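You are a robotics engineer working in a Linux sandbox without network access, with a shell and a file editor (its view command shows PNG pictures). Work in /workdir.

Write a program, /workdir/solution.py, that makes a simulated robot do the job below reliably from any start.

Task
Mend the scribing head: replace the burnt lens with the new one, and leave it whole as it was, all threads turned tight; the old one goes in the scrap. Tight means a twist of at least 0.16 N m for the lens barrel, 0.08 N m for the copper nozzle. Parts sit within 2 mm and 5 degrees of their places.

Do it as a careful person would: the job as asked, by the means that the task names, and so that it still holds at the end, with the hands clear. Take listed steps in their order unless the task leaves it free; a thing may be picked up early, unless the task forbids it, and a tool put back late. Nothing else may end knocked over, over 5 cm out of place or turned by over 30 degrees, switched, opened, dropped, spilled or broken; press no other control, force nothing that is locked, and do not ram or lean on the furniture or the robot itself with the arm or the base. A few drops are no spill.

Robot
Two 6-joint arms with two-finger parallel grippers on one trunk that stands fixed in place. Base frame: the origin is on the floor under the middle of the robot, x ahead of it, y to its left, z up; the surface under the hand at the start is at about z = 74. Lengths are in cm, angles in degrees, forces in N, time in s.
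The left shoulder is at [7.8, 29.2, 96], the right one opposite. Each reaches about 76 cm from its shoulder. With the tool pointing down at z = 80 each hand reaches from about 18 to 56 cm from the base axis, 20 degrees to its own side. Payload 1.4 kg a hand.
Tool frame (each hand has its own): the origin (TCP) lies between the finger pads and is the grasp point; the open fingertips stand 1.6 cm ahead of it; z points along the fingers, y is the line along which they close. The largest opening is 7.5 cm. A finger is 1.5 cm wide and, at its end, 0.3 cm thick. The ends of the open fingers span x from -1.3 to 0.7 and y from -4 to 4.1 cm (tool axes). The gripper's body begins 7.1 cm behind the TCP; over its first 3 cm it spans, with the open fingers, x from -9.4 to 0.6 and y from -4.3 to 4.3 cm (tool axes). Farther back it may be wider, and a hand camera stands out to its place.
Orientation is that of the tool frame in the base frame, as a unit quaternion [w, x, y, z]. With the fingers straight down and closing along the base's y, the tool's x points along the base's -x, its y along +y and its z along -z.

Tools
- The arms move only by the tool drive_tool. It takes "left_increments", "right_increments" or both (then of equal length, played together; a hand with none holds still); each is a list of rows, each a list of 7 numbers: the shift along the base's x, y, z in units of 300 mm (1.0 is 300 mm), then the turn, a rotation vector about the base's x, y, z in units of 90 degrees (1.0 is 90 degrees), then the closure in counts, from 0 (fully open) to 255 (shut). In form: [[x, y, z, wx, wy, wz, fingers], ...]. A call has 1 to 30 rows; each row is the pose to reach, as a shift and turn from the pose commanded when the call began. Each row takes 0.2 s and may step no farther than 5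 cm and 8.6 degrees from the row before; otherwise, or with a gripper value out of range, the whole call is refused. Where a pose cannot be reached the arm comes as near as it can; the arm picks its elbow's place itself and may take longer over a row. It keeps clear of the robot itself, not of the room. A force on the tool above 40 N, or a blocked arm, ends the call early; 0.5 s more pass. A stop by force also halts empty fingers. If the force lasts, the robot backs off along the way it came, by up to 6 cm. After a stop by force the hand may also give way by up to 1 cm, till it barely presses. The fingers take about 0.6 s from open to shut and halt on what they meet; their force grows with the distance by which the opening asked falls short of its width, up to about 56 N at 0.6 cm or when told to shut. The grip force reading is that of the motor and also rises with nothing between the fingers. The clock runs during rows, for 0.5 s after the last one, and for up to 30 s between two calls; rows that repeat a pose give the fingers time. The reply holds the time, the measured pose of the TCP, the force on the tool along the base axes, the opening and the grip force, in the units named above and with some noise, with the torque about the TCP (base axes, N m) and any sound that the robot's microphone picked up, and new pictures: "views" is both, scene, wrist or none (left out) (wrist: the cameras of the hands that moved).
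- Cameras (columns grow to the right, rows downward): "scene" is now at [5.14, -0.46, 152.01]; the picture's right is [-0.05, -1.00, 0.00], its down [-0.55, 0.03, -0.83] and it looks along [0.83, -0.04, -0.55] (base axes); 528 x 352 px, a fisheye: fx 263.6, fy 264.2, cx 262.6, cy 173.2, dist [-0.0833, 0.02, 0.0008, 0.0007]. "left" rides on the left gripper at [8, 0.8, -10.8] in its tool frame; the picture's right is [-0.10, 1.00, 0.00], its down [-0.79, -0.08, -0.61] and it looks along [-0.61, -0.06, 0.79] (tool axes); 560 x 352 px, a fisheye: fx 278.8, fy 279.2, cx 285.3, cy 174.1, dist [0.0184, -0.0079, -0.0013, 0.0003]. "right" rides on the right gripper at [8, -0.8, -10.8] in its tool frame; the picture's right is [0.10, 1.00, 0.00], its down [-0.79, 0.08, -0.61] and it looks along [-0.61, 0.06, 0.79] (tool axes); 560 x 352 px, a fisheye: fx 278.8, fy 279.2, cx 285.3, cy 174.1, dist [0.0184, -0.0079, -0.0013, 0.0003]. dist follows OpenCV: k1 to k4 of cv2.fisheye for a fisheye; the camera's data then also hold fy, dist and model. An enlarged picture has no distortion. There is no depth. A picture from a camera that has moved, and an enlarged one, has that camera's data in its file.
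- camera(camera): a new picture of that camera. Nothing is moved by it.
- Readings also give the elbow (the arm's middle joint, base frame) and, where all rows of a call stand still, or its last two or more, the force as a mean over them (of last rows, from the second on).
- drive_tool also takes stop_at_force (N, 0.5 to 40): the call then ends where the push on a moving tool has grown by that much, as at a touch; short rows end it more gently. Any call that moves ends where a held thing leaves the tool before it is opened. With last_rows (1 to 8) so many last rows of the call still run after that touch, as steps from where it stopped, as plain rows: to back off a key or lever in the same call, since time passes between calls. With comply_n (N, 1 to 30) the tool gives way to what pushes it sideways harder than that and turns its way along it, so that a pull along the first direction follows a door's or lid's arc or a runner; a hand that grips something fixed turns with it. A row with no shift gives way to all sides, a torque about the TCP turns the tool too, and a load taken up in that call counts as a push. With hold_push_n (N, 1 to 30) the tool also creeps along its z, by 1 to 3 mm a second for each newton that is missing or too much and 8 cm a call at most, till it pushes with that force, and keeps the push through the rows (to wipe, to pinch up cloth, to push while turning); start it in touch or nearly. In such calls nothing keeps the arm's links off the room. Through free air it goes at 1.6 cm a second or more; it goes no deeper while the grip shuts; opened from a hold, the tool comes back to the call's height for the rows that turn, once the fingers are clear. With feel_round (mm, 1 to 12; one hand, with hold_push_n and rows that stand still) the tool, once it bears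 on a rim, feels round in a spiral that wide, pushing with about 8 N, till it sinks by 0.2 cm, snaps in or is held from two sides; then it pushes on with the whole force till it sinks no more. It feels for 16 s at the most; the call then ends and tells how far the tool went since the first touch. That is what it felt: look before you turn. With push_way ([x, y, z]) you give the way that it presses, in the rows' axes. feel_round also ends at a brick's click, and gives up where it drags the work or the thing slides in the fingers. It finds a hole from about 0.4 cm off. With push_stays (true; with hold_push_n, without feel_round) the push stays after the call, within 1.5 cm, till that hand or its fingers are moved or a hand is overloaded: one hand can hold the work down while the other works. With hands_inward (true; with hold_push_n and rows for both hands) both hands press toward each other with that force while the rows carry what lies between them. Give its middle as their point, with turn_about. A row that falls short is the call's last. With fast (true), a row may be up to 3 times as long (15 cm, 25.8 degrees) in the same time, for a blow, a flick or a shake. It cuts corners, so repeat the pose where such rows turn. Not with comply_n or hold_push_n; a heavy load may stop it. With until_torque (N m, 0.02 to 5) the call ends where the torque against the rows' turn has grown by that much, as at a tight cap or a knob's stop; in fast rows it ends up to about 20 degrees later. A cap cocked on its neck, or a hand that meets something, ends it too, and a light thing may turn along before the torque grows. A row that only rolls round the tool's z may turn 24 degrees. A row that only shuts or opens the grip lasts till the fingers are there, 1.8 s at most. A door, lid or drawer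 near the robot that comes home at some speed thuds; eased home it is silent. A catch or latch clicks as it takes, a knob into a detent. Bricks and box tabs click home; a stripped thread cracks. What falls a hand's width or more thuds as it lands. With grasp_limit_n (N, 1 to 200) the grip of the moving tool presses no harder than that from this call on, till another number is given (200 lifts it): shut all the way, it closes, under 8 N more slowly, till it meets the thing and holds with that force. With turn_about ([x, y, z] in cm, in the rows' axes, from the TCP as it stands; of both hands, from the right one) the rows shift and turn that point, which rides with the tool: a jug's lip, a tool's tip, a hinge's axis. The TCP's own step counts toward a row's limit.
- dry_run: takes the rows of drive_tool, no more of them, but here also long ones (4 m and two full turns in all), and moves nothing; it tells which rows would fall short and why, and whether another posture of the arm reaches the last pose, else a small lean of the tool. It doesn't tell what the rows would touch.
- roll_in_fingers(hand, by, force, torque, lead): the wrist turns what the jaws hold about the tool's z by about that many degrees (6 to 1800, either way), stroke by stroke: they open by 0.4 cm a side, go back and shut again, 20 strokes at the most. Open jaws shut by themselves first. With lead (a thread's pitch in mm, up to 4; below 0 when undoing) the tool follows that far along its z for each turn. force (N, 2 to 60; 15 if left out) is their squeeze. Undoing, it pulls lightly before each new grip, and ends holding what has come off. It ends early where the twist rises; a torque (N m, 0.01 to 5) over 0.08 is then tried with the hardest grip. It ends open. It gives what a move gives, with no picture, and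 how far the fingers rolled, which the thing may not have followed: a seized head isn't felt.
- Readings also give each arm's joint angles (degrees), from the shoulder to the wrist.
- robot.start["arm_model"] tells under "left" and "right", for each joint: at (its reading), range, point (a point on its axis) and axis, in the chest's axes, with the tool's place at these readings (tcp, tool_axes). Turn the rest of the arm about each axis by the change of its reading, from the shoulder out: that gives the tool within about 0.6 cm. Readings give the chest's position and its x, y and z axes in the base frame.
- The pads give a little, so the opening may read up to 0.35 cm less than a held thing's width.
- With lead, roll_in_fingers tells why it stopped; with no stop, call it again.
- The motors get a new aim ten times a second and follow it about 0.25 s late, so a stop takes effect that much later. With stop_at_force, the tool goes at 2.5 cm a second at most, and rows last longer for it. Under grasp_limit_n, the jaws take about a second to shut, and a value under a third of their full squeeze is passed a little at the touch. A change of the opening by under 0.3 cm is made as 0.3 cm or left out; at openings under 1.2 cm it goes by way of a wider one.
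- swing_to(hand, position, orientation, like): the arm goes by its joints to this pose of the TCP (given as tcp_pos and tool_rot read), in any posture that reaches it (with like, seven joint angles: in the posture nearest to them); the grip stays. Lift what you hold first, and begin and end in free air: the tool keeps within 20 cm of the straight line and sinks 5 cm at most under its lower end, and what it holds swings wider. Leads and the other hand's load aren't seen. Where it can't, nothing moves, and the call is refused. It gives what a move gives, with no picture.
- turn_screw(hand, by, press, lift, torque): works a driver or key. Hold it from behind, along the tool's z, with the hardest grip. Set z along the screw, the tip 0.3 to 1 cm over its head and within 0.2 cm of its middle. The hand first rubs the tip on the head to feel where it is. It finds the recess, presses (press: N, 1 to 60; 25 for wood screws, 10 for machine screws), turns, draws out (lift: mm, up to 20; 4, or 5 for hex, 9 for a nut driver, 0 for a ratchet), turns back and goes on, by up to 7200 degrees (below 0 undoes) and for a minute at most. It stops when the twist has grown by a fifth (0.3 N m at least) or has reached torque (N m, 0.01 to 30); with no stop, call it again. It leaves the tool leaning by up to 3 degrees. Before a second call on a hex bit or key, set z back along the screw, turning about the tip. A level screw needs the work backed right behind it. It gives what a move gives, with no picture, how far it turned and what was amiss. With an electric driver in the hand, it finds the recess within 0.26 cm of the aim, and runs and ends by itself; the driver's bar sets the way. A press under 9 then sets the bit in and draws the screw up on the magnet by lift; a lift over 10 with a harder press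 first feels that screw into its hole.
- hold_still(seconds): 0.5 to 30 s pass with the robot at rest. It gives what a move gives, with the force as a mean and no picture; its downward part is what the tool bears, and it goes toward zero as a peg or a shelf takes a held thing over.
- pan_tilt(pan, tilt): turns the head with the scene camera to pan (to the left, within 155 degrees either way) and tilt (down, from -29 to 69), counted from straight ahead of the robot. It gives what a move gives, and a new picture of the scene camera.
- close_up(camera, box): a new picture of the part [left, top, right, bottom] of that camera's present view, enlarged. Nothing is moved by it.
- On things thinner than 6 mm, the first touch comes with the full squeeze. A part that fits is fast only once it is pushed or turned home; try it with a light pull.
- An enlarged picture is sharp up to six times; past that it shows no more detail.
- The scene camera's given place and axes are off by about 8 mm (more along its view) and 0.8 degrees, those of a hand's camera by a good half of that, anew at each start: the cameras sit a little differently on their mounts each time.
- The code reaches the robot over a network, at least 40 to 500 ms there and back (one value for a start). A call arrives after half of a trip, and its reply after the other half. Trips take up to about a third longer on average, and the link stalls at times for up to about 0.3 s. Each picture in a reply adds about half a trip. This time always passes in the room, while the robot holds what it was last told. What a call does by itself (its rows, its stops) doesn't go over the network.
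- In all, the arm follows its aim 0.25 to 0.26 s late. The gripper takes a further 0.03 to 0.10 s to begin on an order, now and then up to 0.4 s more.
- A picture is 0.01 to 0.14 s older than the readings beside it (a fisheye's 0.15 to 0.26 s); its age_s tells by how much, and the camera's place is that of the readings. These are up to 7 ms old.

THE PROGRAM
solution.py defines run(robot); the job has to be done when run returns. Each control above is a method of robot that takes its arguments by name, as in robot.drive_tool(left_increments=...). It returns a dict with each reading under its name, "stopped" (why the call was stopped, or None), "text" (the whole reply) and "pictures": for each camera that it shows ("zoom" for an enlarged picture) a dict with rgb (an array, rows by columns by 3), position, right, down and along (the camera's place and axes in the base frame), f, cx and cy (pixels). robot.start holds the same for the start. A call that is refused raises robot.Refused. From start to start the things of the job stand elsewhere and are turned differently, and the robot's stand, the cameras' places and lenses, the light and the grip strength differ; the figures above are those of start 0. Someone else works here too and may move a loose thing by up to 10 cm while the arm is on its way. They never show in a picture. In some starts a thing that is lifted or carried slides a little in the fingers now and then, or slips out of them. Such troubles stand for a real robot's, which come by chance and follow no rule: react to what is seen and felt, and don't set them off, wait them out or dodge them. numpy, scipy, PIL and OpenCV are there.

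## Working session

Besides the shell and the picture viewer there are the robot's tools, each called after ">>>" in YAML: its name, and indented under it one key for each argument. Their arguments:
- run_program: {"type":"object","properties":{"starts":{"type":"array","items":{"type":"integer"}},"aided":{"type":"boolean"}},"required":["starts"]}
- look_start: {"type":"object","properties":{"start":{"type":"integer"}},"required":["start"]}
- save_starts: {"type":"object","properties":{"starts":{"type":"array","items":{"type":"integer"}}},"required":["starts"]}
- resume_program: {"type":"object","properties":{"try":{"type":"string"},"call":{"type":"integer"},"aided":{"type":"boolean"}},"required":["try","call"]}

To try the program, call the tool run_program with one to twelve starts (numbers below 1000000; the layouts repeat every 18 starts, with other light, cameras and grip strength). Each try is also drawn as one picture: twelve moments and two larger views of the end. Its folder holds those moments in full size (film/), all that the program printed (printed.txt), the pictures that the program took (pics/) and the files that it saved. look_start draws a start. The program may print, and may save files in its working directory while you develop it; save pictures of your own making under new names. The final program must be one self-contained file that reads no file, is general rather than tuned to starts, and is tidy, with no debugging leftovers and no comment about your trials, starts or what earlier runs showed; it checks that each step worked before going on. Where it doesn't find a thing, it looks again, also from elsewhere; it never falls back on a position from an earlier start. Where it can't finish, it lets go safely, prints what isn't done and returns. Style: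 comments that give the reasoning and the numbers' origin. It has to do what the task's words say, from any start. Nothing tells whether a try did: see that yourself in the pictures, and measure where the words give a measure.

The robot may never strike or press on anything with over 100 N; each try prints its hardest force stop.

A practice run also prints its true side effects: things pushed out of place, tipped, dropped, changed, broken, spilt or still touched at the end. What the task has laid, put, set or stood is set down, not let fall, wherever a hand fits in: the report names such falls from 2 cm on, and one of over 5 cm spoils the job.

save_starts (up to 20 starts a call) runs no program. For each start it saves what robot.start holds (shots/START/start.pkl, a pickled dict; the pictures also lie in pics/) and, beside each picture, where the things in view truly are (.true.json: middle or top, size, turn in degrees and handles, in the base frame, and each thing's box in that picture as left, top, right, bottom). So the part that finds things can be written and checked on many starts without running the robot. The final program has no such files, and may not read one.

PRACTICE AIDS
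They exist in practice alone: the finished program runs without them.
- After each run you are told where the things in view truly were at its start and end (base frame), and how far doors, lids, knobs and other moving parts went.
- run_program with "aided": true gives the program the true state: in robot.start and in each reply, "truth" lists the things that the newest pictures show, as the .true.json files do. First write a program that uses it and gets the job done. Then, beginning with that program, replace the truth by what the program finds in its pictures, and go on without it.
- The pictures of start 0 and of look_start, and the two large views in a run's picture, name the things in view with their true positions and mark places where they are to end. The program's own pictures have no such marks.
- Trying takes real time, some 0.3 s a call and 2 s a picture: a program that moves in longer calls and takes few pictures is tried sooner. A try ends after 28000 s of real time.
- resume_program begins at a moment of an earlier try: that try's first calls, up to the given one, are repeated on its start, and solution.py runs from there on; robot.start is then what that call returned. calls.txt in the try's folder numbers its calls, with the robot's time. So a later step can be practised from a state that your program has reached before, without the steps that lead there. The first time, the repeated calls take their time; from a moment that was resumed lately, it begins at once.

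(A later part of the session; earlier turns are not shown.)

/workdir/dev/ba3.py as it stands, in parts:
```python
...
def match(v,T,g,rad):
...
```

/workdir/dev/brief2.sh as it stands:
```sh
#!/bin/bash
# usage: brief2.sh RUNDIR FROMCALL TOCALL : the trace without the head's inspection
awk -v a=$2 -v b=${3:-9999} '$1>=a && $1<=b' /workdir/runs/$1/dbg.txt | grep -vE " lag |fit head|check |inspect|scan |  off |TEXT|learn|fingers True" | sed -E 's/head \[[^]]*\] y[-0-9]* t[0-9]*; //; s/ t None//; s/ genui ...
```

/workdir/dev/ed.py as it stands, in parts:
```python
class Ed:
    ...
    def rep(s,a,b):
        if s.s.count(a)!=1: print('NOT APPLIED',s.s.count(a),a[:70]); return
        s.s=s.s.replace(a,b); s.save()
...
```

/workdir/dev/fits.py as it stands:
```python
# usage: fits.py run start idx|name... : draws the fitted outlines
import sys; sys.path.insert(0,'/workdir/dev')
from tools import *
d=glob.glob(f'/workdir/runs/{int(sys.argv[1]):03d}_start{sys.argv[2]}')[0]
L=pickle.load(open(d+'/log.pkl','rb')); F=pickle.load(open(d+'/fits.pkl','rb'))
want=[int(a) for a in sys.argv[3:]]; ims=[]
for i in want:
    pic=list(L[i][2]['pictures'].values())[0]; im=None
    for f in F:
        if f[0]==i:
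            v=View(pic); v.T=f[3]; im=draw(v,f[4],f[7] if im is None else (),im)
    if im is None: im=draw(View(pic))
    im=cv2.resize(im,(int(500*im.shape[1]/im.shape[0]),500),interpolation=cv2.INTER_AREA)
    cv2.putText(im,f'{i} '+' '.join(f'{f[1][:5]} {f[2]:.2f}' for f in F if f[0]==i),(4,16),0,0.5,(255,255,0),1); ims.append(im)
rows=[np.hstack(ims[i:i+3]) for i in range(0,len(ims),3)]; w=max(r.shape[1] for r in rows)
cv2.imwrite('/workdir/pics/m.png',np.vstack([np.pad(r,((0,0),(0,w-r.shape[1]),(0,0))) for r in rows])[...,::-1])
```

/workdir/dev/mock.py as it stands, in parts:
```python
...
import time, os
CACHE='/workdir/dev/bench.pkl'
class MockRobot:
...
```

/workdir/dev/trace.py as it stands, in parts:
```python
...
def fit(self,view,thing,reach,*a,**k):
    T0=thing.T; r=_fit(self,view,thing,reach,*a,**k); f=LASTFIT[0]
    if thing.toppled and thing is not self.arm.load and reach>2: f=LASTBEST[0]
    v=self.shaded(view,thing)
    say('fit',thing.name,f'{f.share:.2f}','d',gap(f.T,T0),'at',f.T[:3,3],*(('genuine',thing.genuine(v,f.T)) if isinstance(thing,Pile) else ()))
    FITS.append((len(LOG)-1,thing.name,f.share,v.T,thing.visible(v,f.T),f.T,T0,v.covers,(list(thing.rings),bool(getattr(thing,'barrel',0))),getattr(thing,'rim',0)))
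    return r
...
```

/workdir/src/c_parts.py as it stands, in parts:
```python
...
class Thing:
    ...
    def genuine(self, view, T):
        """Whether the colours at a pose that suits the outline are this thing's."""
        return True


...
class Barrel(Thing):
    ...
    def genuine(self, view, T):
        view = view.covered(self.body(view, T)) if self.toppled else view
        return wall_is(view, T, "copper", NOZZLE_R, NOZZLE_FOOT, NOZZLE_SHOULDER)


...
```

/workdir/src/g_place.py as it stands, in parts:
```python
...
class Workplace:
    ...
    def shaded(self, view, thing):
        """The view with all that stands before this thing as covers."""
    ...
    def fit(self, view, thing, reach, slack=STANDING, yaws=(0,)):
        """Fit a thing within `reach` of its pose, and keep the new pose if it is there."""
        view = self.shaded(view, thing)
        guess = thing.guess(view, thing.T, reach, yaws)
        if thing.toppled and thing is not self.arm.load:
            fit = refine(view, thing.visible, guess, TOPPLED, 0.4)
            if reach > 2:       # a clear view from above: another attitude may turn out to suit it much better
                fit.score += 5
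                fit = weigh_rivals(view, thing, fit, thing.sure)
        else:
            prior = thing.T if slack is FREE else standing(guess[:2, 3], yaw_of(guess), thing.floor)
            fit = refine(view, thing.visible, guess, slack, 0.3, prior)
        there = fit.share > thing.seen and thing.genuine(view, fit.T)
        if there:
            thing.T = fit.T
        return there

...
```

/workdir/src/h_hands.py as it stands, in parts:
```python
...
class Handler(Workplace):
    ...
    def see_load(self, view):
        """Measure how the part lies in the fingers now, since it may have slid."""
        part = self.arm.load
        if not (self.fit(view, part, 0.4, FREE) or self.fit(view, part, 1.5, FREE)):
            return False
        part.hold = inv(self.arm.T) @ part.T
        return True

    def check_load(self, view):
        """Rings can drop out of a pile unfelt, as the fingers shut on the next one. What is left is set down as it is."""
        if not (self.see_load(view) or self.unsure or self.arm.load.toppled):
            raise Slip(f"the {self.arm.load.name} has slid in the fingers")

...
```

```bash
cd /workdir; dev/brief2.sh 043_start170 230 280 | head -40; dev/brief2.sh 043_start168 85 112 | head -30; python3 dev/fits.py 43 170 243
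```

```text
 232 release: undone -6 dragged -3 k 17.01666666666667
 234 TRUE burnt [50.3, -35.2, 74.9] t0; spacer [48.3, -7.3, 81.1] t1; cover [48.3, -7.4, 82.5] t1; gas [48.3, -7.4, 83.9] t1
 234 pick burnt lens scrap tray t 493.8
 235 route 14 to [46.81 -34.74 79.36] hd -7 lean 32 clear 1.7
 237 fit burnt lens 1.00 d [-0.06 -0.05 0.01 -0.02 -0.09 -0.01] at [49.03 -35.1 74.03] gTrue
 239 fit burnt lens 0.90 d [0.02 -0.04 0.05 -0. -0.05 -0. ] at [49.05 -35.14 74.08] gTrue
 240 squeeze (15, 3.49) True 3.4
 241 set_down burnt lens scrap tray t 513.4
 241 route 29 to [53.32 7.22 80.03] hd 30 lean 32 clear 1.3
 243 fit burnt lens 0.92 d [0.04 0.06 0.02 0.03 -0.1 -0. ] at [53.91 7.55 77.9 ] gFalse
 243 fit burnt lens 0.92 d [0.04 0.06 0.02 0.03 -0.1 -0. ] at [53.91 7.55 77.9 ] gFalse
 243 !! the burnt lens has slid in the fingers
 243 set_down burnt lens
 243 route 24 to [46.79 -21.11 78.32] hd 12 lean 32 clear 2.3
 245 fit burnt lens 0.98 d [0.07 0.06 -0. -0.21 -0.13 -0.01] at [47.43 -21.03 76.04] gTrue
 250 fit burnt lens 0.96 d [-0.02 -0.18 0.08 -0.29 0.16 -0.03] at [47.3 -21.19 74.08] gTrue
 250 TRUE burnt [48.6, -21.2, 74.9] t0; spacer [48.3, -7.3, 81.1] t1; cover [48.3, -7.4, 82.5] t1; gas [48.3, -7.4, 83.9] t1
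 252 route 5 to [40.96 -10.57 92.07] hd 29 lean 15 clear 4.5
 254 fit barrel 0.99 d [0.01 -0.01 -0.01 0.29 0.1 -0. ] at [47.37 -7.28 78.27]
 254 TRUE burnt [48.6, -21.2, 74.9] t0; spacer [48.3, -7.3, 81.1] t1; cover [48.3, -7.4, 82.5] t1; gas [48.3, -7.4, 83.9] t1
 254 pick burnt lens scrap tray
 255 route 6 to [45.04 -21.65 79.42] hd 12 lean 32 clear 2.5
 257 fit burnt lens 1.00 d [-0.05 0.16 -0.05 -0.04 0.03 -0.02] at [47.26 -21.03 74.02] gTrue
 259 fit burnt lens 0.93 d [0.04 0.05 0.01 0.01 -0.15 -0.02] at [47.3 -20.99 74.03] gTrue
 261 squeeze (15, 3.49) True 3.4
 262 set_down burnt lens scrap tray t 567.5
 262 route 24 to [53.43 7.12 80.15] hd 38 lean 32 clear 1.8
 264 fit burnt lens 0.79 d [-0.09 -0.13 0.27 1.59 -1.77 -0.01] at [53.61 7.2 78.03] gTrue
 265 fit scrap tray 0.92 d [-0.34 0.45 0.08 0.35 0.4 -0.2 ] at [55.67 9.69 74.1 ]
 270 fit burnt lens 0.97 d [0.35 0.11 0.22 -0.59 -0.5 -0.01] at [53.8 8.05 74.71] gTrue
 270 TRUE burnt [54.9, 7.7, 75.3] t0; spacer [48.3, -7.3, 81.1] t1; cover [48.3, -7.4, 82.5] t1; gas [48.3, -7.4, 83.9] t1
 270 leave 
 272 route 18 to [28.56 -38.22 101. ] hd -20 lean 0 clear 1.7
 273 TRUE burnt [54.9, 7.7, 75.3] t0; spacer [48.3, -7.3, 81.1] t1; cover [48.3, -7.4, 82.5] t1; gas [48.3, -7.4, 83.9] t1
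 90 fit burnt lens with what is on it 0.95 d [0. 0.38 -0.09 0.73 0.48 0.09] at [49.09 25.95 73.91] gTrue
 90 TRUE cover [49.9, 25.4, 77.7] t0; gas [49.9, 25.4, 79.1] t0; spacer [49.9, 25.4, 76.3] t0; burnt [49.9, 25.4, 74.9] t0
 90 pick new lens head
 91 route 9 to [51.62 14.04 79.85] hd -19 lean 15 clear 1.9
 93 fit new lens 0.00 d [0.38 -2.94 0. 0.12 -0.19 -0. ] at [53.06 10.71 74. ] gFalse
 93 !! the new lens is not where or as it was
 95 route 5 to [40.97 7.51 91.98] hd -33 lean 15 clear 2.5
 97 TRUE cover [49.9, 25.4, 77.7] t0; gas [49.9, 25.4, 79.1] t0; spacer [49.9, 25.4, 76.3] t0; burnt [49.9, 25.4, 74.9] t0
 97 find_missing 
 98 spot new lens 1 [57.9 20.9 74.8] axis [-0. -0. 1.] toppled False
 98 TRUE cover [49.9, 25.4, 77.7] t0; gas [49.9, 25.4, 79.1] t0; spacer [49.9, 25.4, 76.3] t0; burnt [49.9, 25.4, 74.9] t0
 98 pick new lens head
 99 route 11 to [56.66 19.62 79.56] hd 46 lean 24 clear 2.6
 101 fit new lens 0.97 d [-0.24 0.05 0.02 0.31 0.28 -0. ] at [57.67 20.97 73.96] gTrue
 103 fit new lens 0.95 d [0.04 0.05 -0.02 0.1 -0.12 -0. ] at [57.7 21.02 73.95] gTrue
 106 squeeze (15, 3.49) True 3.36
 107 put_on new lens t 218.3
 107 route 16 to [46.78 3.61 83.09] hd -17 lean 24 clear 1.9
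 109 fit new lens 0.93 d [0.05 -0.07 -0.47 0.01 -0.45 -0.01] at [47.1 3.51 79.79] gTrue
 111 fit new lens 1.00 d [0.06 -0. -0.09 -0.09 -0.24 -0. ] at [46.99 3.66 79.39] gTrue
```

View /workdir/pics/m.png

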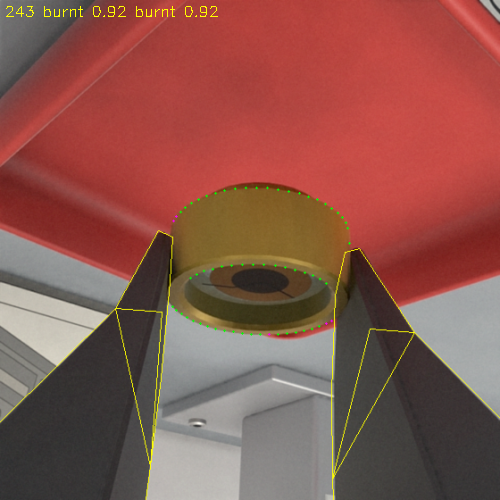

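```bash
cd /workdir; python3 - <<'E'
import sys; sys.path.insert(0,'/workdir/dev')
from ed import Ed
e=Ed('h_hands.py')
e.rep('''        if not (self.see_load(view) or self.unsure or self.arm.load.toppled):
''','''        if not self.see_load(view) and len(self.arm.load.rings) > 1 and not self.unsure:
''')
e=Ed('g_place.py')
e.rep('''        view = self.shaded(view, thing)
        guess = thing.guess(view, thing.T, reach, yaws)
        if thing.toppled and thing is not self.arm.load:
''','''        view, held = self.shaded(view, thing), thing is self.arm.load
        guess = thing.guess(view, thing.T, reach, yaws)
        if thing.toppled and not held:
''')
e.rep('''        there = fit.share > thing.seen and thing.genuine(view, fit.T)
''','''        # A single part in the fingers can't be mistaken for another.
        there = fit.share > thing.seen and ((held and len(thing.rings) < 2) or thing.genuine(view, fit.T))
''')
E
cat > dev/margins.py <<'E'
# lowest shares and failed colour checks in traced runs
import sys,glob,re,collections
rows=collections.defaultdict(list)
for run in sys.argv[1:]:
    for d in sorted(glob.glob(f'/workdir/runs/{int(run):03d}_start*')):
        step=''
        try: f=open(d+'/dbg.txt')
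        except OSError: continue
        for l in f:
            m=re.match(r'\s*(\d+) +(pick|set_down|put_on|tighten|unscrew|calibrate|inspect|find_missing|survey|seek) ',l)
            if m: step=m.group(2)
            m=re.match(r'\s*(\d+) +fit (.*?) ([01]\.\d\d) d',l)
            if m: rows[step,m.group(2)[:28]].append((float(m.group(3)),'F' if 'genuine False' in l else '',d.split('/')[-1].replace('_start','_'),m.group(1)))
for k,v in sorted(rows.items()):
    v.sort(); print(k,len(v),' '.join(f'{a:.2f}{b}@{c}:{n}' for a,b,c,n in v[:4]),'| F:',' '.join(f'{a:.2f}@{c}:{n}' for a,b,c,n in v if b and a>0.6))
E
python3 dev/margins.py 43; dev/mk.sh dev/trace.py dev/r1.py
```

```text
('inspect', 'barrel') 1 0.99@043_170:254 | F: 
('inspect', 'head') 5 0.72@043_168:97 0.72@043_168:97 0.97@043_168:97 1.00@043_170:254 | F: 
('pick', 'barrel') 36 0.77@043_165:134 0.90@043_169:132 0.91@043_162:136 0.91@043_164:130 | F: 
('pick', 'burnt lens') 26 0.89@043_159:247 0.90@043_170:239 0.93@043_170:259 0.94@043_162:241 | F: 
('pick', 'burnt lens with what is on i') 24 0.77@043_169:113 0.84@043_169:111 0.89@043_159:117 0.92@043_167:117 | F: 
('pick', 'head') 60 0.84@043_159:83 0.86@043_165:84 0.87@043_161:79 0.88@043_159:81 | F: 
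('pick', 'new lens') 25 0.00F@043_168:93 0.94@043_160:94 0.94@043_161:95 0.94@043_164:96 | F: 
('put_on', 'barrel') 65 0.70@043_159:140 0.70@043_161:142 0.71@043_159:142 0.72@043_159:138 | F: 
('put_on', 'gas ring') 12 0.97@043_163:129 0.97@043_165:129 0.99@043_164:127 0.99@043_167:132 | F: 
('put_on', 'head') 208 0.75@043_167:105 0.76@043_159:105 0.76@043_167:109 0.77@043_159:107 | F: 
('put_on', 'new lens') 55 0.86@043_160:104 0.86@043_160:108 0.86@043_165:107 0.86@043_169:103 | F: 
('put_on', 'spacer ring with what is on ') 40 0.89@043_162:128 0.91@043_162:126 0.92@043_160:129 0.93@043_167:129 | F: 
('set_down', 'barrel') 24 0.85@043_165:74 0.91@043_160:70 0.93@043_164:75 0.93@043_170:69 | F: 
('set_down', 'burnt lens') 28 0.79@043_170:264 0.92@043_163:257 0.92F@043_170:243 0.92F@043_170:243 | F: 0.92@043_170:243 0.92@043_170:243
('set_down', 'burnt lens with what is on i') 24 0.72@043_159:89 0.73@043_169:85 0.79@043_169:90 0.82@043_160:86 | F: 
('set_down', 'scrap tray') 12 0.71@043_165:243 0.75@043_162:250 0.84@043_159:254 0.86@043_161:247 | F: 
('tighten', 'head') 132 0.84@043_170:211 0.90@043_166:209 0.92@043_166:211 0.92@043_170:213 | F: 
('unscrew', 'head') 96 0.96@043_160:28 0.97@043_160:45 0.97@043_164:55 0.97@043_165:27 | F: 
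```

>>> run_program:
  starts: [171,172,173,174,175,176,177,178,179,180,181,182]
  aided: true

```text
start 171: the program ran to its end; ended at 456 s after 290 calls; force stops 0; side effects: none; picture: runs/044_start171/film.png
truly, at the start (base frame, cm): scribing head middle [48.9, -9.5, 76.6], turned -61.0 degrees; lens middle [68.4, -8.0, 74.9], turned 19.0 degrees; lens barrel middle [48.9, -9.5, 82.7], turned -61.0 degrees; copper nozzle middle [48.9, -9.5, 87.5], turned -61.0 degrees; scrap top [39.1, 5.8, 74.4], turned 104.0 degrees; scrap tray middle [39.1, 5.8, 75.1], turned -76.0 degrees; red hose plug middle [20.2, 22.7, 74.7], turned -135.0 degrees; green hose plug middle [16.2, 20.8, 74.7], turned -135.0 degrees; yellow hose plug middle [22.1, 26.7, 74.7], turned -135.0 degrees; white hose plug middle [26.2, 28.6, 74.7], turned -135.0 degrees; blue hose plug middle [28.1, 32.7, 74.7], turned -135.0 degrees
truly, at the end (base frame, cm): scribing head middle [49.0, -9.5, 76.6], turned -62.0 degrees; lens middle [48.9, -9.5, 79.7], turned 1.0 degrees; lens barrel middle [49.0, -9.5, 82.7], turned 4.0 degrees; copper nozzle middle [49.0, -9.5, 87.5], turned 4.0 degrees; burnt lens middle [39.2, 5.8, 75.3], turned -38.0 degrees; scrap top [39.1, 5.8, 74.4], turned 104.0 degrees; blue hose plug middle [28.1, 32.7, 74.7], turned -135.0 degrees; white hose plug middle [26.2, 28.6, 74.7], turned -135.0 degrees; yellow hose plug middle [22.1, 26.7, 74.7], turned -135.0 degrees; red hose plug middle [20.2, 22.7, 74.7], turned -135.0 degrees; green hose plug middle [16.2, 20.8, 74.7], turned -135.0 degrees; scrap tray middle [39.1, 5.8, 75.1], turned -76.0 degrees
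The head is mended.

start 172: the program ran to its end; ended at 511 s after 264 calls; force stops 0; side effects: none; picture: runs/044_start172/film.png
truly, at the start (base frame, cm): scribing head middle [36.2, -5.1, 76.6], turned -114.0 degrees; lens middle [23.3, -7.0, 74.9], turned 128.0 degrees; lens barrel middle [36.2, -5.1, 82.7], turned -114.0 degrees; copper nozzle middle [36.2, -5.1, 87.5], turned -114.0 degrees; scrap top [37.0, 13.3, 74.4], turned 74.0 degrees; lens coaster middle [38.5, -16.0, 74.3], turned -90.0 degrees; scrap tray middle [37.0, 13.3, 75.1], turned -106.0 degrees; leaflet middle [54.4, -5.1, 88.3], turned -88.0 degrees
truly, at the end (base frame, cm): scribing head middle [36.3, -5.1, 76.6], turned -116.0 degrees; lens middle [36.2, -5.1, 79.7], turned 114.0 degrees; lens barrel middle [36.3, -5.1, 82.7], turned -47.0 degrees; copper nozzle middle [36.3, -5.1, 87.5], turned -48.0 degrees; burnt lens middle [37.0, 13.1, 75.3], turned -108.0 degrees; scrap top [37.0, 13.3, 74.4], turned 74.0 degrees; red hose plug middle [30.3, 46.8, 74.7], turned -180.0 degrees; green hose plug middle [26.1, 48.3, 74.7], turned -180.0 degrees; yellow hose plug middle [34.5, 48.3, 74.7], turned -180.0 degrees; white hose plug middle [38.7, 46.8, 74.7], turned -180.0 degrees; blue hose plug middle [42.9, 48.3, 74.7], turned -180.0 degrees; lens coaster middle [38.5, -16.0, 74.3], turned -90.0 degrees; scrap tray middle [37.0, 13.3, 75.1], turned -106.0 degrees; leaflet middle [54.4, -5.1, 88.3], turned -88.0 degrees
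The head is mended.

start 173: the program ran to its end; ended at 453 s after 288 calls; force stops 0; side effects: none; picture: runs/044_start173/film.png
truly, at the start (base frame, cm): scribing head middle [40.3, -14.6, 76.6], turned -162.0 degrees; lens middle [40.3, -40.8, 74.9], turned 4.0 degrees; lens barrel middle [40.3, -14.6, 82.7], turned -162.0 degrees; copper nozzle middle [40.3, -14.6, 87.5], turned -162.0 degrees; scrap top [36.3, 4.5, 74.4], turned 85.0 degrees; scrap tray middle [36.3, 4.5, 75.1], turned -95.0 degrees; lens coaster middle [38.5, -36.0, 74.3], turned -90.0 degrees; leaflet middle [56.5, -14.3, 88.3], turned -89.0 degrees; red hose plug middle [30.3, 26.8, 74.7], turned -180.0 degrees; green hose plug middle [26.1, 28.3, 74.7], turned -180.0 degrees; yellow hose plug middle [34.5, 28.3, 74.7], turned -180.0 degrees; white hose plug middle [38.7, 26.8, 74.7], turned -180.0 degrees; blue hose plug middle [42.9, 28.3, 74.7], turned -180.0 degrees
truly, at the end (base frame, cm): scribing head middle [40.4, -14.6, 76.6], turned -163.0 degrees; lens middle [40.4, -14.5, 79.7], turned 44.0 degrees; lens barrel middle [40.4, -14.6, 82.7], turned -96.0 degrees; copper nozzle middle [40.4, -14.6, 87.5], turned -96.0 degrees; burnt lens middle [36.3, 4.5, 75.3], turned -138.0 degrees; scrap top [36.3, 4.5, 74.4], turned 85.0 degrees; green hose plug middle [26.1, 28.3, 74.7], turned -180.0 degrees; red hose plug middle [30.3, 26.8, 74.7], turned -180.0 degrees; yellow hose plug middle [34.5, 28.3, 74.7], turned -180.0 degrees; lens coaster middle [38.5, -36.0, 74.3], turned -90.0 degrees; white hose plug middle [38.7, 26.8, 74.7], turned -180.0 degrees; blue hose plug middle [42.9, 28.3, 74.7], turned -180.0 degrees; leaflet middle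 [56.5, -14.3, 88.3], turned -89.0 degrees; scrap tray middle [36.3, 4.5, 75.1], turned -95.0 degrees
The head is mended.

start 174: the program ran to its end; ended at 488 s after 292 calls; force stops 0; side effects: none; picture: runs/044_start174/film.png
truly, at the start (base frame, cm): scribing head middle [45.1, -10.0, 76.6], turned -49.0 degrees; lens middle [53.4, 10.2, 74.9], turned 139.0 degrees; lens barrel middle [45.1, -10.0, 82.7], turned -49.0 degrees; copper nozzle middle [45.1, -10.0, 87.5], turned -49.0 degrees; scrap top [41.2, 12.0, 74.4], turned 95.0 degrees; scrap tray middle [41.2, 12.0, 75.1], turned -85.0 degrees; lens coaster middle [48.5, -21.0, 74.3], turned -90.0 degrees; leaflet middle [65.9, -0.8, 88.3], turned -91.0 degrees
truly, at the end (base frame, cm): scribing head middle [45.2, -9.9, 76.6], turned -51.0 degrees; lens middle [45.2, -9.9, 79.7], turned 126.0 degrees; lens barrel middle [45.2, -9.9, 82.7], turned 10.0 degrees; copper nozzle middle [45.2, -9.9, 87.5], turned 10.0 degrees; burnt lens middle [41.2, 12.2, 75.3], turned -48.0 degrees; scrap top [41.2, 12.0, 74.4], turned 95.0 degrees; green hose plug middle [36.1, 43.3, 74.7], turned -180.0 degrees; red hose plug middle [40.3, 41.8, 74.7], turned -180.0 degrees; yellow hose plug middle [44.5, 43.3, 74.7], turned -180.0 degrees; white hose plug middle [48.7, 41.8, 74.7], turned -180.0 degrees; blue hose plug middle [52.9, 43.3, 74.7], turned -180.0 degrees; lens coaster middle [48.5, -21.0, 74.3], turned -90.0 degrees; scrap tray middle [41.2, 12.0, 75.1], turned -85.0 degrees
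The head is mended.

start 175: the program ran to its end; ended at 464 s after 264 calls; force stops 0; side effects: none; picture: runs/044_start175/film.png
truly, at the start (base frame, cm): scribing head middle [38.0, 7.0, 76.6], turned -39.0 degrees; lens middle [24.9, 1.4, 74.9], turned -162.0 degrees; lens barrel middle [38.0, 7.0, 82.7], turned -39.0 degrees; copper nozzle middle [38.0, 7.0, 87.5], turned -39.0 degrees; scrap top [39.4, 24.2, 74.4], turned 85.0 degrees; scrap tray middle [39.4, 24.2, 75.1], turned -95.0 degrees; lens coaster middle [38.5, -16.0, 74.3], turned -90.0 degrees; leaflet middle [56.2, -0.8, 88.3], turned -92.0 degrees; red hose plug middle [30.3, 46.8, 74.7], turned -180.0 degrees; green hose plug middle [26.1, 48.3, 74.7], turned -180.0 degrees; white hose plug middle [38.7, 46.8, 74.7], turned -180.0 degrees; yellow hose plug middle [34.5, 48.3, 74.7], turned -180.0 degrees; blue hose plug middle [42.9, 48.3, 74.7], turned -180.0 degrees
truly, at the end (base frame, cm): scribing head middle [37.9, 6.7, 76.6], turned -43.0 degrees; lens middle [37.9, 6.8, 79.7], turned -115.0 degrees; lens barrel middle [37.9, 6.7, 82.7], turned 34.0 degrees; copper nozzle middle [37.9, 6.7, 87.5], turned 34.0 degrees; burnt lens middle [39.5, 24.4, 75.3], turned 8.0 degrees; scrap top [39.4, 24.2, 74.4], turned 85.0 degrees; red hose plug middle [30.3, 46.8, 74.7], turned -180.0 degrees; green hose plug middle [26.1, 48.3, 74.7], turned -180.0 degrees; yellow hose plug middle [34.5, 48.3, 74.7], turned -180.0 degrees; white hose plug middle [38.7, 46.8, 74.7], turned -180.0 degrees; blue hose plug middle [42.9, 48.3, 74.7], turned -180.0 degrees; scrap tray middle [39.4, 24.2, 75.1], turned -95.0 degrees; lens coaster middle [38.5, -16.0, 74.3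], turned -90.0 degrees
The head is mended.

start 176: the program ran to its end; ended at 456 s after 285 calls; force stops 0; side effects: none; picture: runs/044_start176/film.png
truly, at the start (base frame, cm): scribing head middle [36.8, -19.8, 76.6], turned -87.0 degrees; lens middle [48.7, -11.0, 74.9], turned 36.0 degrees; lens barrel middle [36.8, -19.8, 82.7], turned -87.0 degrees; copper nozzle middle [36.8, -19.8, 87.5], turned -87.0 degrees; scrap top [38.3, 7.7, 74.4], turned 87.0 degrees; green hose plug middle [31.1, 33.3, 74.7], turned -180.0 degrees; red hose plug middle [35.3, 31.8, 74.7], turned -180.0 degrees; yellow hose plug middle [39.5, 33.3, 74.7], turned -180.0 degrees; white hose plug middle [43.7, 31.8, 74.7], turned -180.0 degrees; lens coaster middle [43.5, -31.0, 74.3], turned -90.0 degrees; blue hose plug middle [47.9, 33.3, 74.7], turned -180.0 degrees; scrap tray middle [38.3, 7.7, 75.1], turned -93.0 degrees; leaflet middle [61.1, -15.1, 88.3], turned -89.0 degrees
truly, at the end (base frame, cm): scribing head middle [36.9, -19.7, 76.6], turned -86.0 degrees; lens middle [36.9, -19.7, 79.7], turned 33.0 degrees; lens barrel middle [36.9, -19.7, 82.7], turned -25.0 degrees; copper nozzle middle [36.9, -19.7, 87.5], turned -24.0 degrees; burnt lens middle [38.3, 8.2, 75.3], turned -38.0 degrees; scrap top [38.3, 7.7, 74.4], turned 87.0 degrees; green hose plug middle [31.1, 33.3, 74.7], turned -180.0 degrees; red hose plug middle [35.3, 31.8, 74.7], turned -180.0 degrees; yellow hose plug middle [39.5, 33.3, 74.7], turned -180.0 degrees; lens coaster middle [43.5, -31.0, 74.3], turned -90.0 degrees; white hose plug middle [43.7, 31.8, 74.7], turned -180.0 degrees; blue hose plug middle [47.9, 33.3, 74.7], turned -180.0 degrees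; scrap tray middle [38.3, 7.7, 75.1], turned -93.0 degrees; leaflet middle [61.1, -15.1, 88.3], turned -89.0 degrees
The head is mended.

start 177: the program ran to its end; ended at 454 s after 275 calls; force stops 0; side effects: none; picture: runs/044_start177/film.png
truly, at the start (base frame, cm): scribing head middle [43.0, -10.3, 76.6], turned -94.0 degrees; lens middle [51.0, -4.2, 74.9], turned 161.0 degrees; lens barrel middle [43.0, -10.3, 82.7], turned -94.0 degrees; copper nozzle middle [43.0, -10.3, 87.5], turned -94.0 degrees; scrap top [49.7, 13.7, 74.4], turned 91.0 degrees; lens coaster middle [53.5, -26.0, 74.3], turned -90.0 degrees; scrap tray middle [49.7, 13.7, 75.1], turned -89.0 degrees; green hose plug middle [41.1, 38.3, 74.7], turned -180.0 degrees; leaflet middle [72.0, -9.0, 88.3], turned -90.0 degrees; red hose plug middle [45.3, 36.8, 74.7], turned -180.0 degrees
truly, at the end (base frame, cm): scribing head middle [43.1, -10.3, 76.6], turned -96.0 degrees; lens middle [43.1, -10.3, 79.7], turned -178.0 degrees; lens barrel middle [43.1, -10.3, 82.7], turned -22.0 degrees; copper nozzle middle [43.1, -10.3, 87.5], turned -22.0 degrees; burnt lens middle [48.5, 13.7, 75.3], turned -76.0 degrees; scrap top [49.7, 13.7, 74.4], turned 91.0 degrees; green hose plug middle [41.1, 38.3, 74.7], turned -180.0 degrees; red hose plug middle [45.3, 36.8, 74.7], turned -180.0 degrees; yellow hose plug middle [49.5, 38.3, 74.7], turned -180.0 degrees; white hose plug middle [53.7, 36.8, 74.7], turned -180.0 degrees; lens coaster middle [53.5, -26.0, 74.3], turned -90.0 degrees; blue hose plug middle [57.9, 38.3, 74.7], turned -180.0 degrees; scrap tray middle [49.7, 13.7, 75.1], turned -89.0 degrees
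The head is mended.

start 178: the program ran to its end; ended at 450 s after 272 calls; force stops 0; side effects: none; picture: runs/044_start178/film.png
truly, at the start (base frame, cm): scribing head middle [31.0, -11.5, 76.6], turned -19.0 degrees; lens middle [30.7, -22.6, 74.9], turned -145.0 degrees; lens barrel middle [31.0, -11.5, 82.7], turned -19.0 degrees; copper nozzle middle [31.0, -11.5, 87.5], turned -19.0 degrees; scrap top [32.3, 6.4, 74.4], turned -143.0 degrees; scrap tray middle [32.3, 6.4, 75.1], turned 37.0 degrees; lens coaster middle [38.5, -21.0, 74.3], turned -90.0 degrees; leaflet middle [55.0, 0.6, 88.3], turned -89.0 degrees
truly, at the end (base frame, cm): scribing head middle [30.8, -11.7, 76.6], turned -22.0 degrees; lens middle [30.8, -11.7, 79.7], turned -162.0 degrees; lens barrel middle [30.8, -11.7, 82.7], turned 51.0 degrees; copper nozzle middle [30.8, -11.7, 87.5], turned 51.0 degrees; burnt lens middle [32.3, 6.3, 75.3], turned 0.0 degrees; scrap top [32.3, 6.4, 74.4], turned -143.0 degrees; red hose plug middle [30.3, 41.8, 74.7], turned -180.0 degrees; green hose plug middle [26.1, 43.3, 74.7], turned -180.0 degrees; yellow hose plug middle [34.5, 43.3, 74.7], turned -180.0 degrees; white hose plug middle [38.7, 41.8, 74.7], turned -180.0 degrees; blue hose plug middle [42.9, 43.3, 74.7], turned -180.0 degrees; lens coaster middle [38.5, -21.0, 74.3], turned -90.0 degrees; scrap tray middle [32.3, 6.4, 75.1], turned 37.0 degrees
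Trouble: the barrel slipped out of the fingers.
The head is mended.

start 179: the program ran to its end; ended at 418 s after 251 calls; force stops 0; side effects: none; picture: runs/044_start179/film.png
truly, at the start (base frame, cm): scribing head middle [40.4, -20.9, 76.6], turned -79.0 degrees; lens middle [47.5, -5.4, 74.9], turned -73.0 degrees; lens barrel middle [40.4, -20.9, 82.7], turned -79.0 degrees; copper nozzle middle [40.4, -20.9, 87.5], turned -79.0 degrees; scrap top [41.4, 6.1, 74.4], turned 107.0 degrees; green hose plug middle [36.1, 33.3, 74.7], turned -180.0 degrees; red hose plug middle [40.3, 31.8, 74.7], turned -180.0 degrees; yellow hose plug middle [44.5, 33.3, 74.7], turned -180.0 degrees; white hose plug middle [48.7, 31.8, 74.7], turned -180.0 degrees; lens coaster middle [48.5, -31.0, 74.3], turned -90.0 degrees; blue hose plug middle [52.9, 33.3, 74.7], turned -180.0 degrees; scrap tray middle [41.4, 6.1, 75.1], turned -73.0 degrees; leaflet middle [66.2, -9.1, 88.3], turned -92.0 degrees
truly, at the end (base frame, cm): scribing head middle [40.6, -20.8, 76.6], turned -80.0 degrees; lens middle [40.6, -20.9, 79.7], turned -90.0 degrees; lens barrel middle [40.6, -20.8, 82.7], turned -11.0 degrees; copper nozzle middle [40.6, -20.8, 87.5], turned -11.0 degrees; burnt lens middle [41.6, 6.0, 75.3], turned -48.0 degrees; scrap top [41.4, 6.1, 74.4], turned 107.0 degrees; green hose plug middle [36.1, 33.3, 74.7], turned -180.0 degrees; red hose plug middle [40.3, 31.8, 74.7], turned -180.0 degrees; yellow hose plug middle [44.5, 33.3, 74.7], turned -180.0 degrees; lens coaster middle [48.5, -31.0, 74.3], turned -90.0 degrees; white hose plug middle [48.7, 31.8, 74.7], turned -180.0 degrees; blue hose plug middle [52.9, 33.3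, 74.7], turned -180.0 degrees; scrap tray middle [41.4, 6.1, 75.1], turned -73.0 degrees
The head is mended.

start 180: the program ran to its end; ended at 429 s after 259 calls; force stops 0; side effects: none; picture: runs/044_start180/film.png
truly, at the start (base frame, cm): scribing head middle [46.8, 2.8, 76.6], turned -51.0 degrees; lens middle [47.1, -7.6, 74.9], turned -57.0 degrees; lens barrel middle [46.8, 2.8, 82.7], turned -51.0 degrees; copper nozzle middle [46.8, 2.8, 87.5], turned -51.0 degrees; scrap top [48.6, 22.3, 74.4], turned 54.0 degrees; lens coaster middle [48.5, -16.0, 74.3], turned -90.0 degrees; scrap tray middle [48.6, 22.3, 75.1], turned -126.0 degrees; leaflet middle [67.0, 1.0, 88.3], turned -90.0 degrees
truly, at the end (base frame, cm): scribing head middle [46.7, 2.1, 76.6], turned -54.0 degrees; lens middle [46.7, 2.2, 79.7], turned -47.0 degrees; lens barrel middle [46.7, 2.1, 82.7], turned 12.0 degrees; copper nozzle middle [46.7, 2.1, 87.5], turned 12.0 degrees; burnt lens middle [48.7, 22.1, 75.3], turned -26.0 degrees; scrap top [48.6, 22.3, 74.4], turned 54.0 degrees; green hose plug middle [36.1, 48.3, 74.7], turned -180.0 degrees; red hose plug middle [40.3, 46.8, 74.7], turned -180.0 degrees; yellow hose plug middle [44.5, 48.3, 74.7], turned -180.0 degrees; white hose plug middle [48.7, 46.8, 74.7], turned -180.0 degrees; scrap tray middle [48.6, 22.3, 75.1], turned -126.0 degrees; blue hose plug middle [52.9, 48.3, 74.7], turned -180.0 degrees; lens coaster middle [48.5, -16.0, 74.3], turned -90.0 degrees
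The head is mended.

start 181: the program ran to its end; ended at 436 s after 268 calls; force stops 0; side effects: none; picture: runs/044_start181/film.png
truly, at the start (base frame, cm): scribing head middle [33.2, -6.2, 76.6], turned -47.0 degrees; lens middle [50.5, -28.8, 74.9], turned 18.0 degrees; lens barrel middle [33.2, -6.2, 82.7], turned -47.0 degrees; copper nozzle middle [33.2, -6.2, 87.5], turned -47.0 degrees; scrap top [40.7, 15.5, 74.4], turned 96.0 degrees; lens coaster middle [43.5, -21.0, 74.3], turned -90.0 degrees; scrap tray middle [40.7, 15.5, 75.1], turned -84.0 degrees; leaflet middle [61.4, -0.3, 88.3], turned -88.0 degrees; red hose plug middle [35.3, 41.8, 74.7], turned -180.0 degrees
truly, at the end (base frame, cm): scribing head middle [33.4, -6.0, 76.6], turned -46.0 degrees; lens middle [33.4, -6.0, 79.7], turned 57.0 degrees; lens barrel middle [33.4, -6.0, 82.7], turned 28.0 degrees; copper nozzle middle [33.4, -6.0, 87.5], turned 28.0 degrees; burnt lens middle [41.0, 15.5, 75.3], turned -41.0 degrees; scrap top [40.7, 15.6, 74.4], turned 96.0 degrees; green hose plug middle [31.1, 43.3, 74.7], turned -180.0 degrees; red hose plug middle [35.3, 41.8, 74.7], turned -180.0 degrees; yellow hose plug middle [39.5, 43.3, 74.7], turned -180.0 degrees; white hose plug middle [43.7, 41.8, 74.7], turned -180.0 degrees; blue hose plug middle [47.9, 43.3, 74.7], turned -180.0 degrees; lens coaster middle [43.5, -21.0, 74.3], turned -90.0 degrees; scrap tray middle [40.7, 15.6, 75.1], turned -84.0 degrees
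The head is mended.

start 182: the program ran to its end; ended at 424 s after 265 calls; force stops 0; side effects: none; picture: runs/044_start182/film.png
truly, at the start (base frame, cm): scribing head middle [40.5, -15.4, 76.6], turned -141.0 degrees; lens middle [36.5, -33.1, 74.9], turned 148.0 degrees; lens barrel middle [40.5, -15.4, 82.7], turned -141.0 degrees; copper nozzle middle [40.5, -15.4, 87.5], turned -141.0 degrees; scrap top [42.3, 2.2, 74.4], turned 108.0 degrees; red hose plug middle [35.3, 36.8, 74.7], turned -180.0 degrees; green hose plug middle [31.1, 38.3, 74.7], turned -180.0 degrees; yellow hose plug middle [39.5, 38.3, 74.7], turned -180.0 degrees; lens coaster middle [43.5, -26.0, 74.3], turned -90.0 degrees; white hose plug middle [43.7, 36.8, 74.7], turned -180.0 degrees; blue hose plug middle [47.9, 38.3, 74.7], turned -180.0 degrees; leaflet middle [60.5, -12.2, 88.3], turned -94.0 degrees; scrap tray middle [42.3, 2.2, 75.1], turned -72.0 degrees
truly, at the end (base frame, cm): scribing head middle [40.6, -15.4, 76.6], turned -143.0 degrees; lens middle [40.6, -15.4, 79.7], turned 174.0 degrees; lens barrel middle [40.6, -15.4, 82.7], turned -80.0 degrees; copper nozzle middle [40.6, -15.4, 87.5], turned -80.0 degrees; burnt lens middle [42.4, 2.0, 75.3], turned -123.0 degrees; scrap top [42.3, 2.2, 74.4], turned 108.0 degrees; green hose plug middle [31.1, 38.3, 74.7], turned -180.0 degrees; red hose plug middle [35.3, 36.8, 74.7], turned -180.0 degrees; yellow hose plug middle [39.5, 38.3, 74.7], turned -180.0 degrees; white hose plug middle [43.7, 36.8, 74.7], turned -180.0 degrees; blue hose plug middle [47.9, 38.3, 74.7], turned -180.0 degrees; lens coaster middle [43.5, -26.0, 74.3], turned -90.0 degrees
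The head is mended.
```

```bash
cd /workdir; python3 dev/margins.py 44 | cut -c1-200; grep -n '!!' runs/044_*/dbg.txt; n=$(grep '!!' runs/044_start178/dbg.txt | head -1 | awk '{print $1}'); dev/brief2.sh 044_start178 $((n-6)) $((n+25)); for d in runs/043_* runs/044_*; do echo -n "$(basename $d) "; grep TRUE $d/dbg.txt | tail -1 | grep -oE "(spacer|cover|gas) \[[^]]*\] y[-0-9]* t[0-9]*" | sed -E 's/\[[^,]*,[^,]*, //; s/\] y[-0-9]*//' | tr '\n' ' '; grep -E "twist True" $d/dbg.txt | awk '{printf "%s ",$NF}'; echo; done
```

```text
('inspect', 'barrel') 1 1.00@044_178:72 | F: 
('inspect', 'head') 2 1.00@044_178:72 1.00@044_178:72 | F: 
('pick', 'barrel') 37 0.83@044_181:133 0.84@044_182:69 0.88@044_172:135 0.88@044_180:137 | F: 
('pick', 'burnt lens') 24 0.93@044_176:269 0.93@044_177:259 0.93@044_180:243 0.94@044_171:272 | F: 
('pick', 'burnt lens with what is on i') 24 0.88@044_171:136 0.90@044_171:134 0.91@044_176:112 0.93@044_172:112 | F: 
('pick', 'head') 63 0.84@044_174:81 0.85@044_179:80 0.86@044_171:82 0.86@044_173:83 | F: 
('pick', 'new lens') 26 0.82@044_172:94 0.88@044_174:96 0.93@044_172:96 0.93@044_177:98 | F: 
('put_on', 'barrel') 75 0.62@044_179:135 0.66@044_174:145 0.67@044_174:143 0.67@044_177:151 | F: 
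('put_on', 'gas ring') 12 0.97@044_171:152 0.99@044_175:135 0.99@044_178:139 0.99@044_181:128 | F: 
('put_on', 'head') 221 0.68@044_172:102 0.76@044_172:106 0.77@044_177:110 0.77@044_177:115 | F: 
('put_on', 'new lens') 56 0.47@044_172:104 0.49@044_172:104 0.82@044_172:106 0.84@044_172:102 | F: 
('put_on', 'spacer ring with what is on ') 44 0.89@044_171:149 0.89@044_179:119 0.90@044_175:124 0.90@044_179:121 | F: 
('set_down', 'barrel') 24 0.87@044_177:71 0.91@044_172:70 0.91@044_174:71 0.91@044_182:77 | F: 
('set_down', 'burnt lens') 24 0.90@044_179:241 0.94@044_176:282 0.95@044_171:287 0.95@044_174:289 | F: 
('set_down', 'burnt lens with what is on i') 24 0.72@044_177:89 0.78@044_171:88 0.82@044_176:85 0.84@044_181:82 | F: 
('set_down', 'new lens') 2 0.85@044_171:110 1.00@044_171:104 | F: 
('set_down', 'scrap tray') 12 0.76@044_180:250 0.83@044_179:242 0.84@044_174:284 0.85@044_175:255 | F: 
('tighten', 'head') 132 0.90@044_176:246 0.90@044_177:165 0.92@044_176:167 0.93@044_176:248 | F: 
('unscrew', 'head') 96 0.97@044_172:39 0.97@044_180:57 0.97@044_182:56 0.98@044_172:28 | F: 
runs/044_start178/dbg.txt:57:  68   !! the barrel slipped out of the fingers
 65 squeeze (45, 4.64) True 4.54
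 67 fit barrel 0.99 d [0.03 0.02 0.06 0.5 -0.57 0. ] at [31.14 -11.58 79.53]
 67 along False
 68 !! the barrel slipped out of the fingers
 70 route 3 to [24.78 -14.88 92.04] hd 28 lean 15 clear 2.0
 72 fit barrel 1.00 d [-0.04 0. 0.06 -0.14 -0.58 -0. ] at [31.07 -11.47 78.63]
 72 TRUE 
 72 pick barrel
 73 route 2 to [29.06 -13.11 92.63] hd 36 lean 15 clear 2.8
 79 squeeze (45, 4.64) True 4.54
 81 fit barrel 0.99 d [-0. -0.03 0.07 0.18 -0.01 -0. ] at [30.84 -11.63 79.59]
 81 along False
 82 set_down barrel t 151.6
 82 route 13 to [40.98 -5.71 81.09] hd 67 lean 15 clear 1.6
 84 fit barrel 0.96 d [0.05 0.01 -0.01 -0.04 -0.01 0. ] at [40.92 -5.61 75.95]
 89 fit barrel 1.00 d [-0.14 -0.26 0.18 0.4 -0.02 -0. ] at [40.95 -5.7 74.18]
 89 TRUE 
 89 pick burnt lens with what is on it
 90 route 4 to [29.28 -12.75 88.75] hd 36 lean 15 clear 2.3
043_start159 spacer 81.1 t1 cover 82.5 t1 gas 83.9 t1 -13 -13 
043_start160 spacer 81.1 t0 cover 82.5 t0 gas 83.9 t0 -9 -1 
043_start161 spacer 81.1 t0 cover 82.5 t0 gas 83.9 t0 -11 -3 
043_start162 spacer 81.1 t0 cover 82.5 t0 gas 83.9 t0 -6 -2 
043_start163 spacer 81.1 t0 cover 82.5 t0 gas 83.9 t0 -12 -3 
043_start164 spacer 81.1 t1 cover 82.5 t1 gas 83.9 t1 -7 -1 
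043_start165 spacer 81.1 t0 cover 82.5 t0 gas 83.9 t0 8 -2 
043_start166 spacer 81.1 t0 cover 82.5 t0 gas 83.9 t0 -19 -1 
043_start167 spacer 81.1 t0 cover 82.5 t0 gas 83.9 t0 -17 -12 
043_start168 cover 82.5 t0 gas 83.9 t0 spacer 81.1 t0 7 -2 
043_start169 spacer 81.2 t1 cover 82.6 t1 gas 84.0 t1 -9 -4 
043_start170 spacer 81.1 t1 cover 82.5 t1 gas 83.9 t1 -4 -5 
044_start171 spacer 81.1 t0 cover 82.5 t0 gas 83.9 t0 -7 -12 
044_start172 spacer 81.1 t0 cover 82.5 t0 gas 83.9 t0 -5 -3 
044_start173 spacer 81.1 t1 cover 82.5 t1 gas 83.9 t1 -10 -3 
044_start174 spacer 81.2 t1 cover 82.5 t1 gas 83.9 t1 -11 -5 
044_start175 spacer 81.1 t0 cover 82.5 t0 gas 83.9 t0 -9 -2 
044_start176 spacer 81.1 t0 cover 82.5 t0 gas 83.9 t0 -9 -3 
044_start177 spacer 81.1 t0 cover 82.5 t0 gas 83.9 t0 -13 -14 
044_start178 spacer 81.1 t1 cover 82.5 t1 gas 83.9 t1 -5 -3 
044_start179 spacer 81.1 t0 cover 82.5 t0 gas 83.9 t0 -17 -2 
044_start180 spacer 81.1 t0 cover 82.5 t0 gas 83.9 t0 8 -2 
044_start181 spacer 81.1 t0 cover 82.5 t0 gas 83.9 t0 -6 -12 
044_start182 spacer 81.1 t0 cover 82.5 t0 gas 83.9 t0 -8 -1 
```

```bash
cd /workdir; awk '$1>=100 && $1<=116' runs/044_start172/dbg.txt | cut -c1-170 | grep -v TRUE; python3 dev/fits.py 44 172 102 104 106
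```

```text
 100  put_on new lens t 214.1
 100   route 11 to [36.2  -5.19 83.27] hd 39 lean 6 clear 0.6
 102   fit new lens 0.84 d [-0.01 -0.02  0.05 -1.77 -0.03 -0.  ] at [36.03 -5.4  80.72] genuine True
 102   fit head 0.68 d [-0.18 -0.07  0.15  0.02  0.15  0.18] at [35.9  -5.33 74.11]
 104   fit new lens 0.47 d [-0.13 -0.25  0.34 -0.38  1.9  -0.02] at [35.69 -5.73 79.88] genuine True
 104   fit new lens 0.49 d [-0.13 -0.26  0.34 -0.58  1.8  -0.01] at [35.69 -5.74 79.88] genuine True
 104   off None
 105   lag [-0.01 -0.05  0.13 -0.16 -0.25 -0.07] F [-0.94 -0.05  3.  ] M 0.04 hd 39.4 z 81.46
 106   fit new lens 0.82 d [ 0.04  0.03 -0.06  0.98 -0.16  0.  ] at [35.98 -5.36 78.85] genuine True
 106   fit head 0.76 d [ 0.12  0.04  0.    1.17 -0.9  -0.2 ] at [36.03 -5.3  74.11]
 106   off [ 0.01  0.03 -0.06]
 109   fit head 0.82 d [-0.03 -0.09  0.01 -0.45  0.21  0.07] at [36.   -5.39 74.12]
 109   fit head 0.91 d [-0.   -0.    0.02  0.01 -0.01 -0.02] at [36.   -5.39 74.14]
 109   fit new lens 0.89 d [-0.08 -0.09  0.08 -3.46  2.31  0.  ] at [35.89 -5.54 79.02] genuine True
 109   check True ['new'] False askew False
 109  pick spacer ring with what is on it head t None
 110   route 7 to [25.63  0.7  84.15] hd 74 lean 15 clear 2.1
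 112   fit burnt lens with what is on it 0.93 d [-0.02 -0.   -0.02 -0.08 -0.05  0.04] at [26.08  2.48 74.17] genuine True
 114   fit burnt lens with what is on it 0.96 d [-0.16  0.17 -0.    0.12  0.   -0.01] at [25.91  2.65 74.17] genuine True
```

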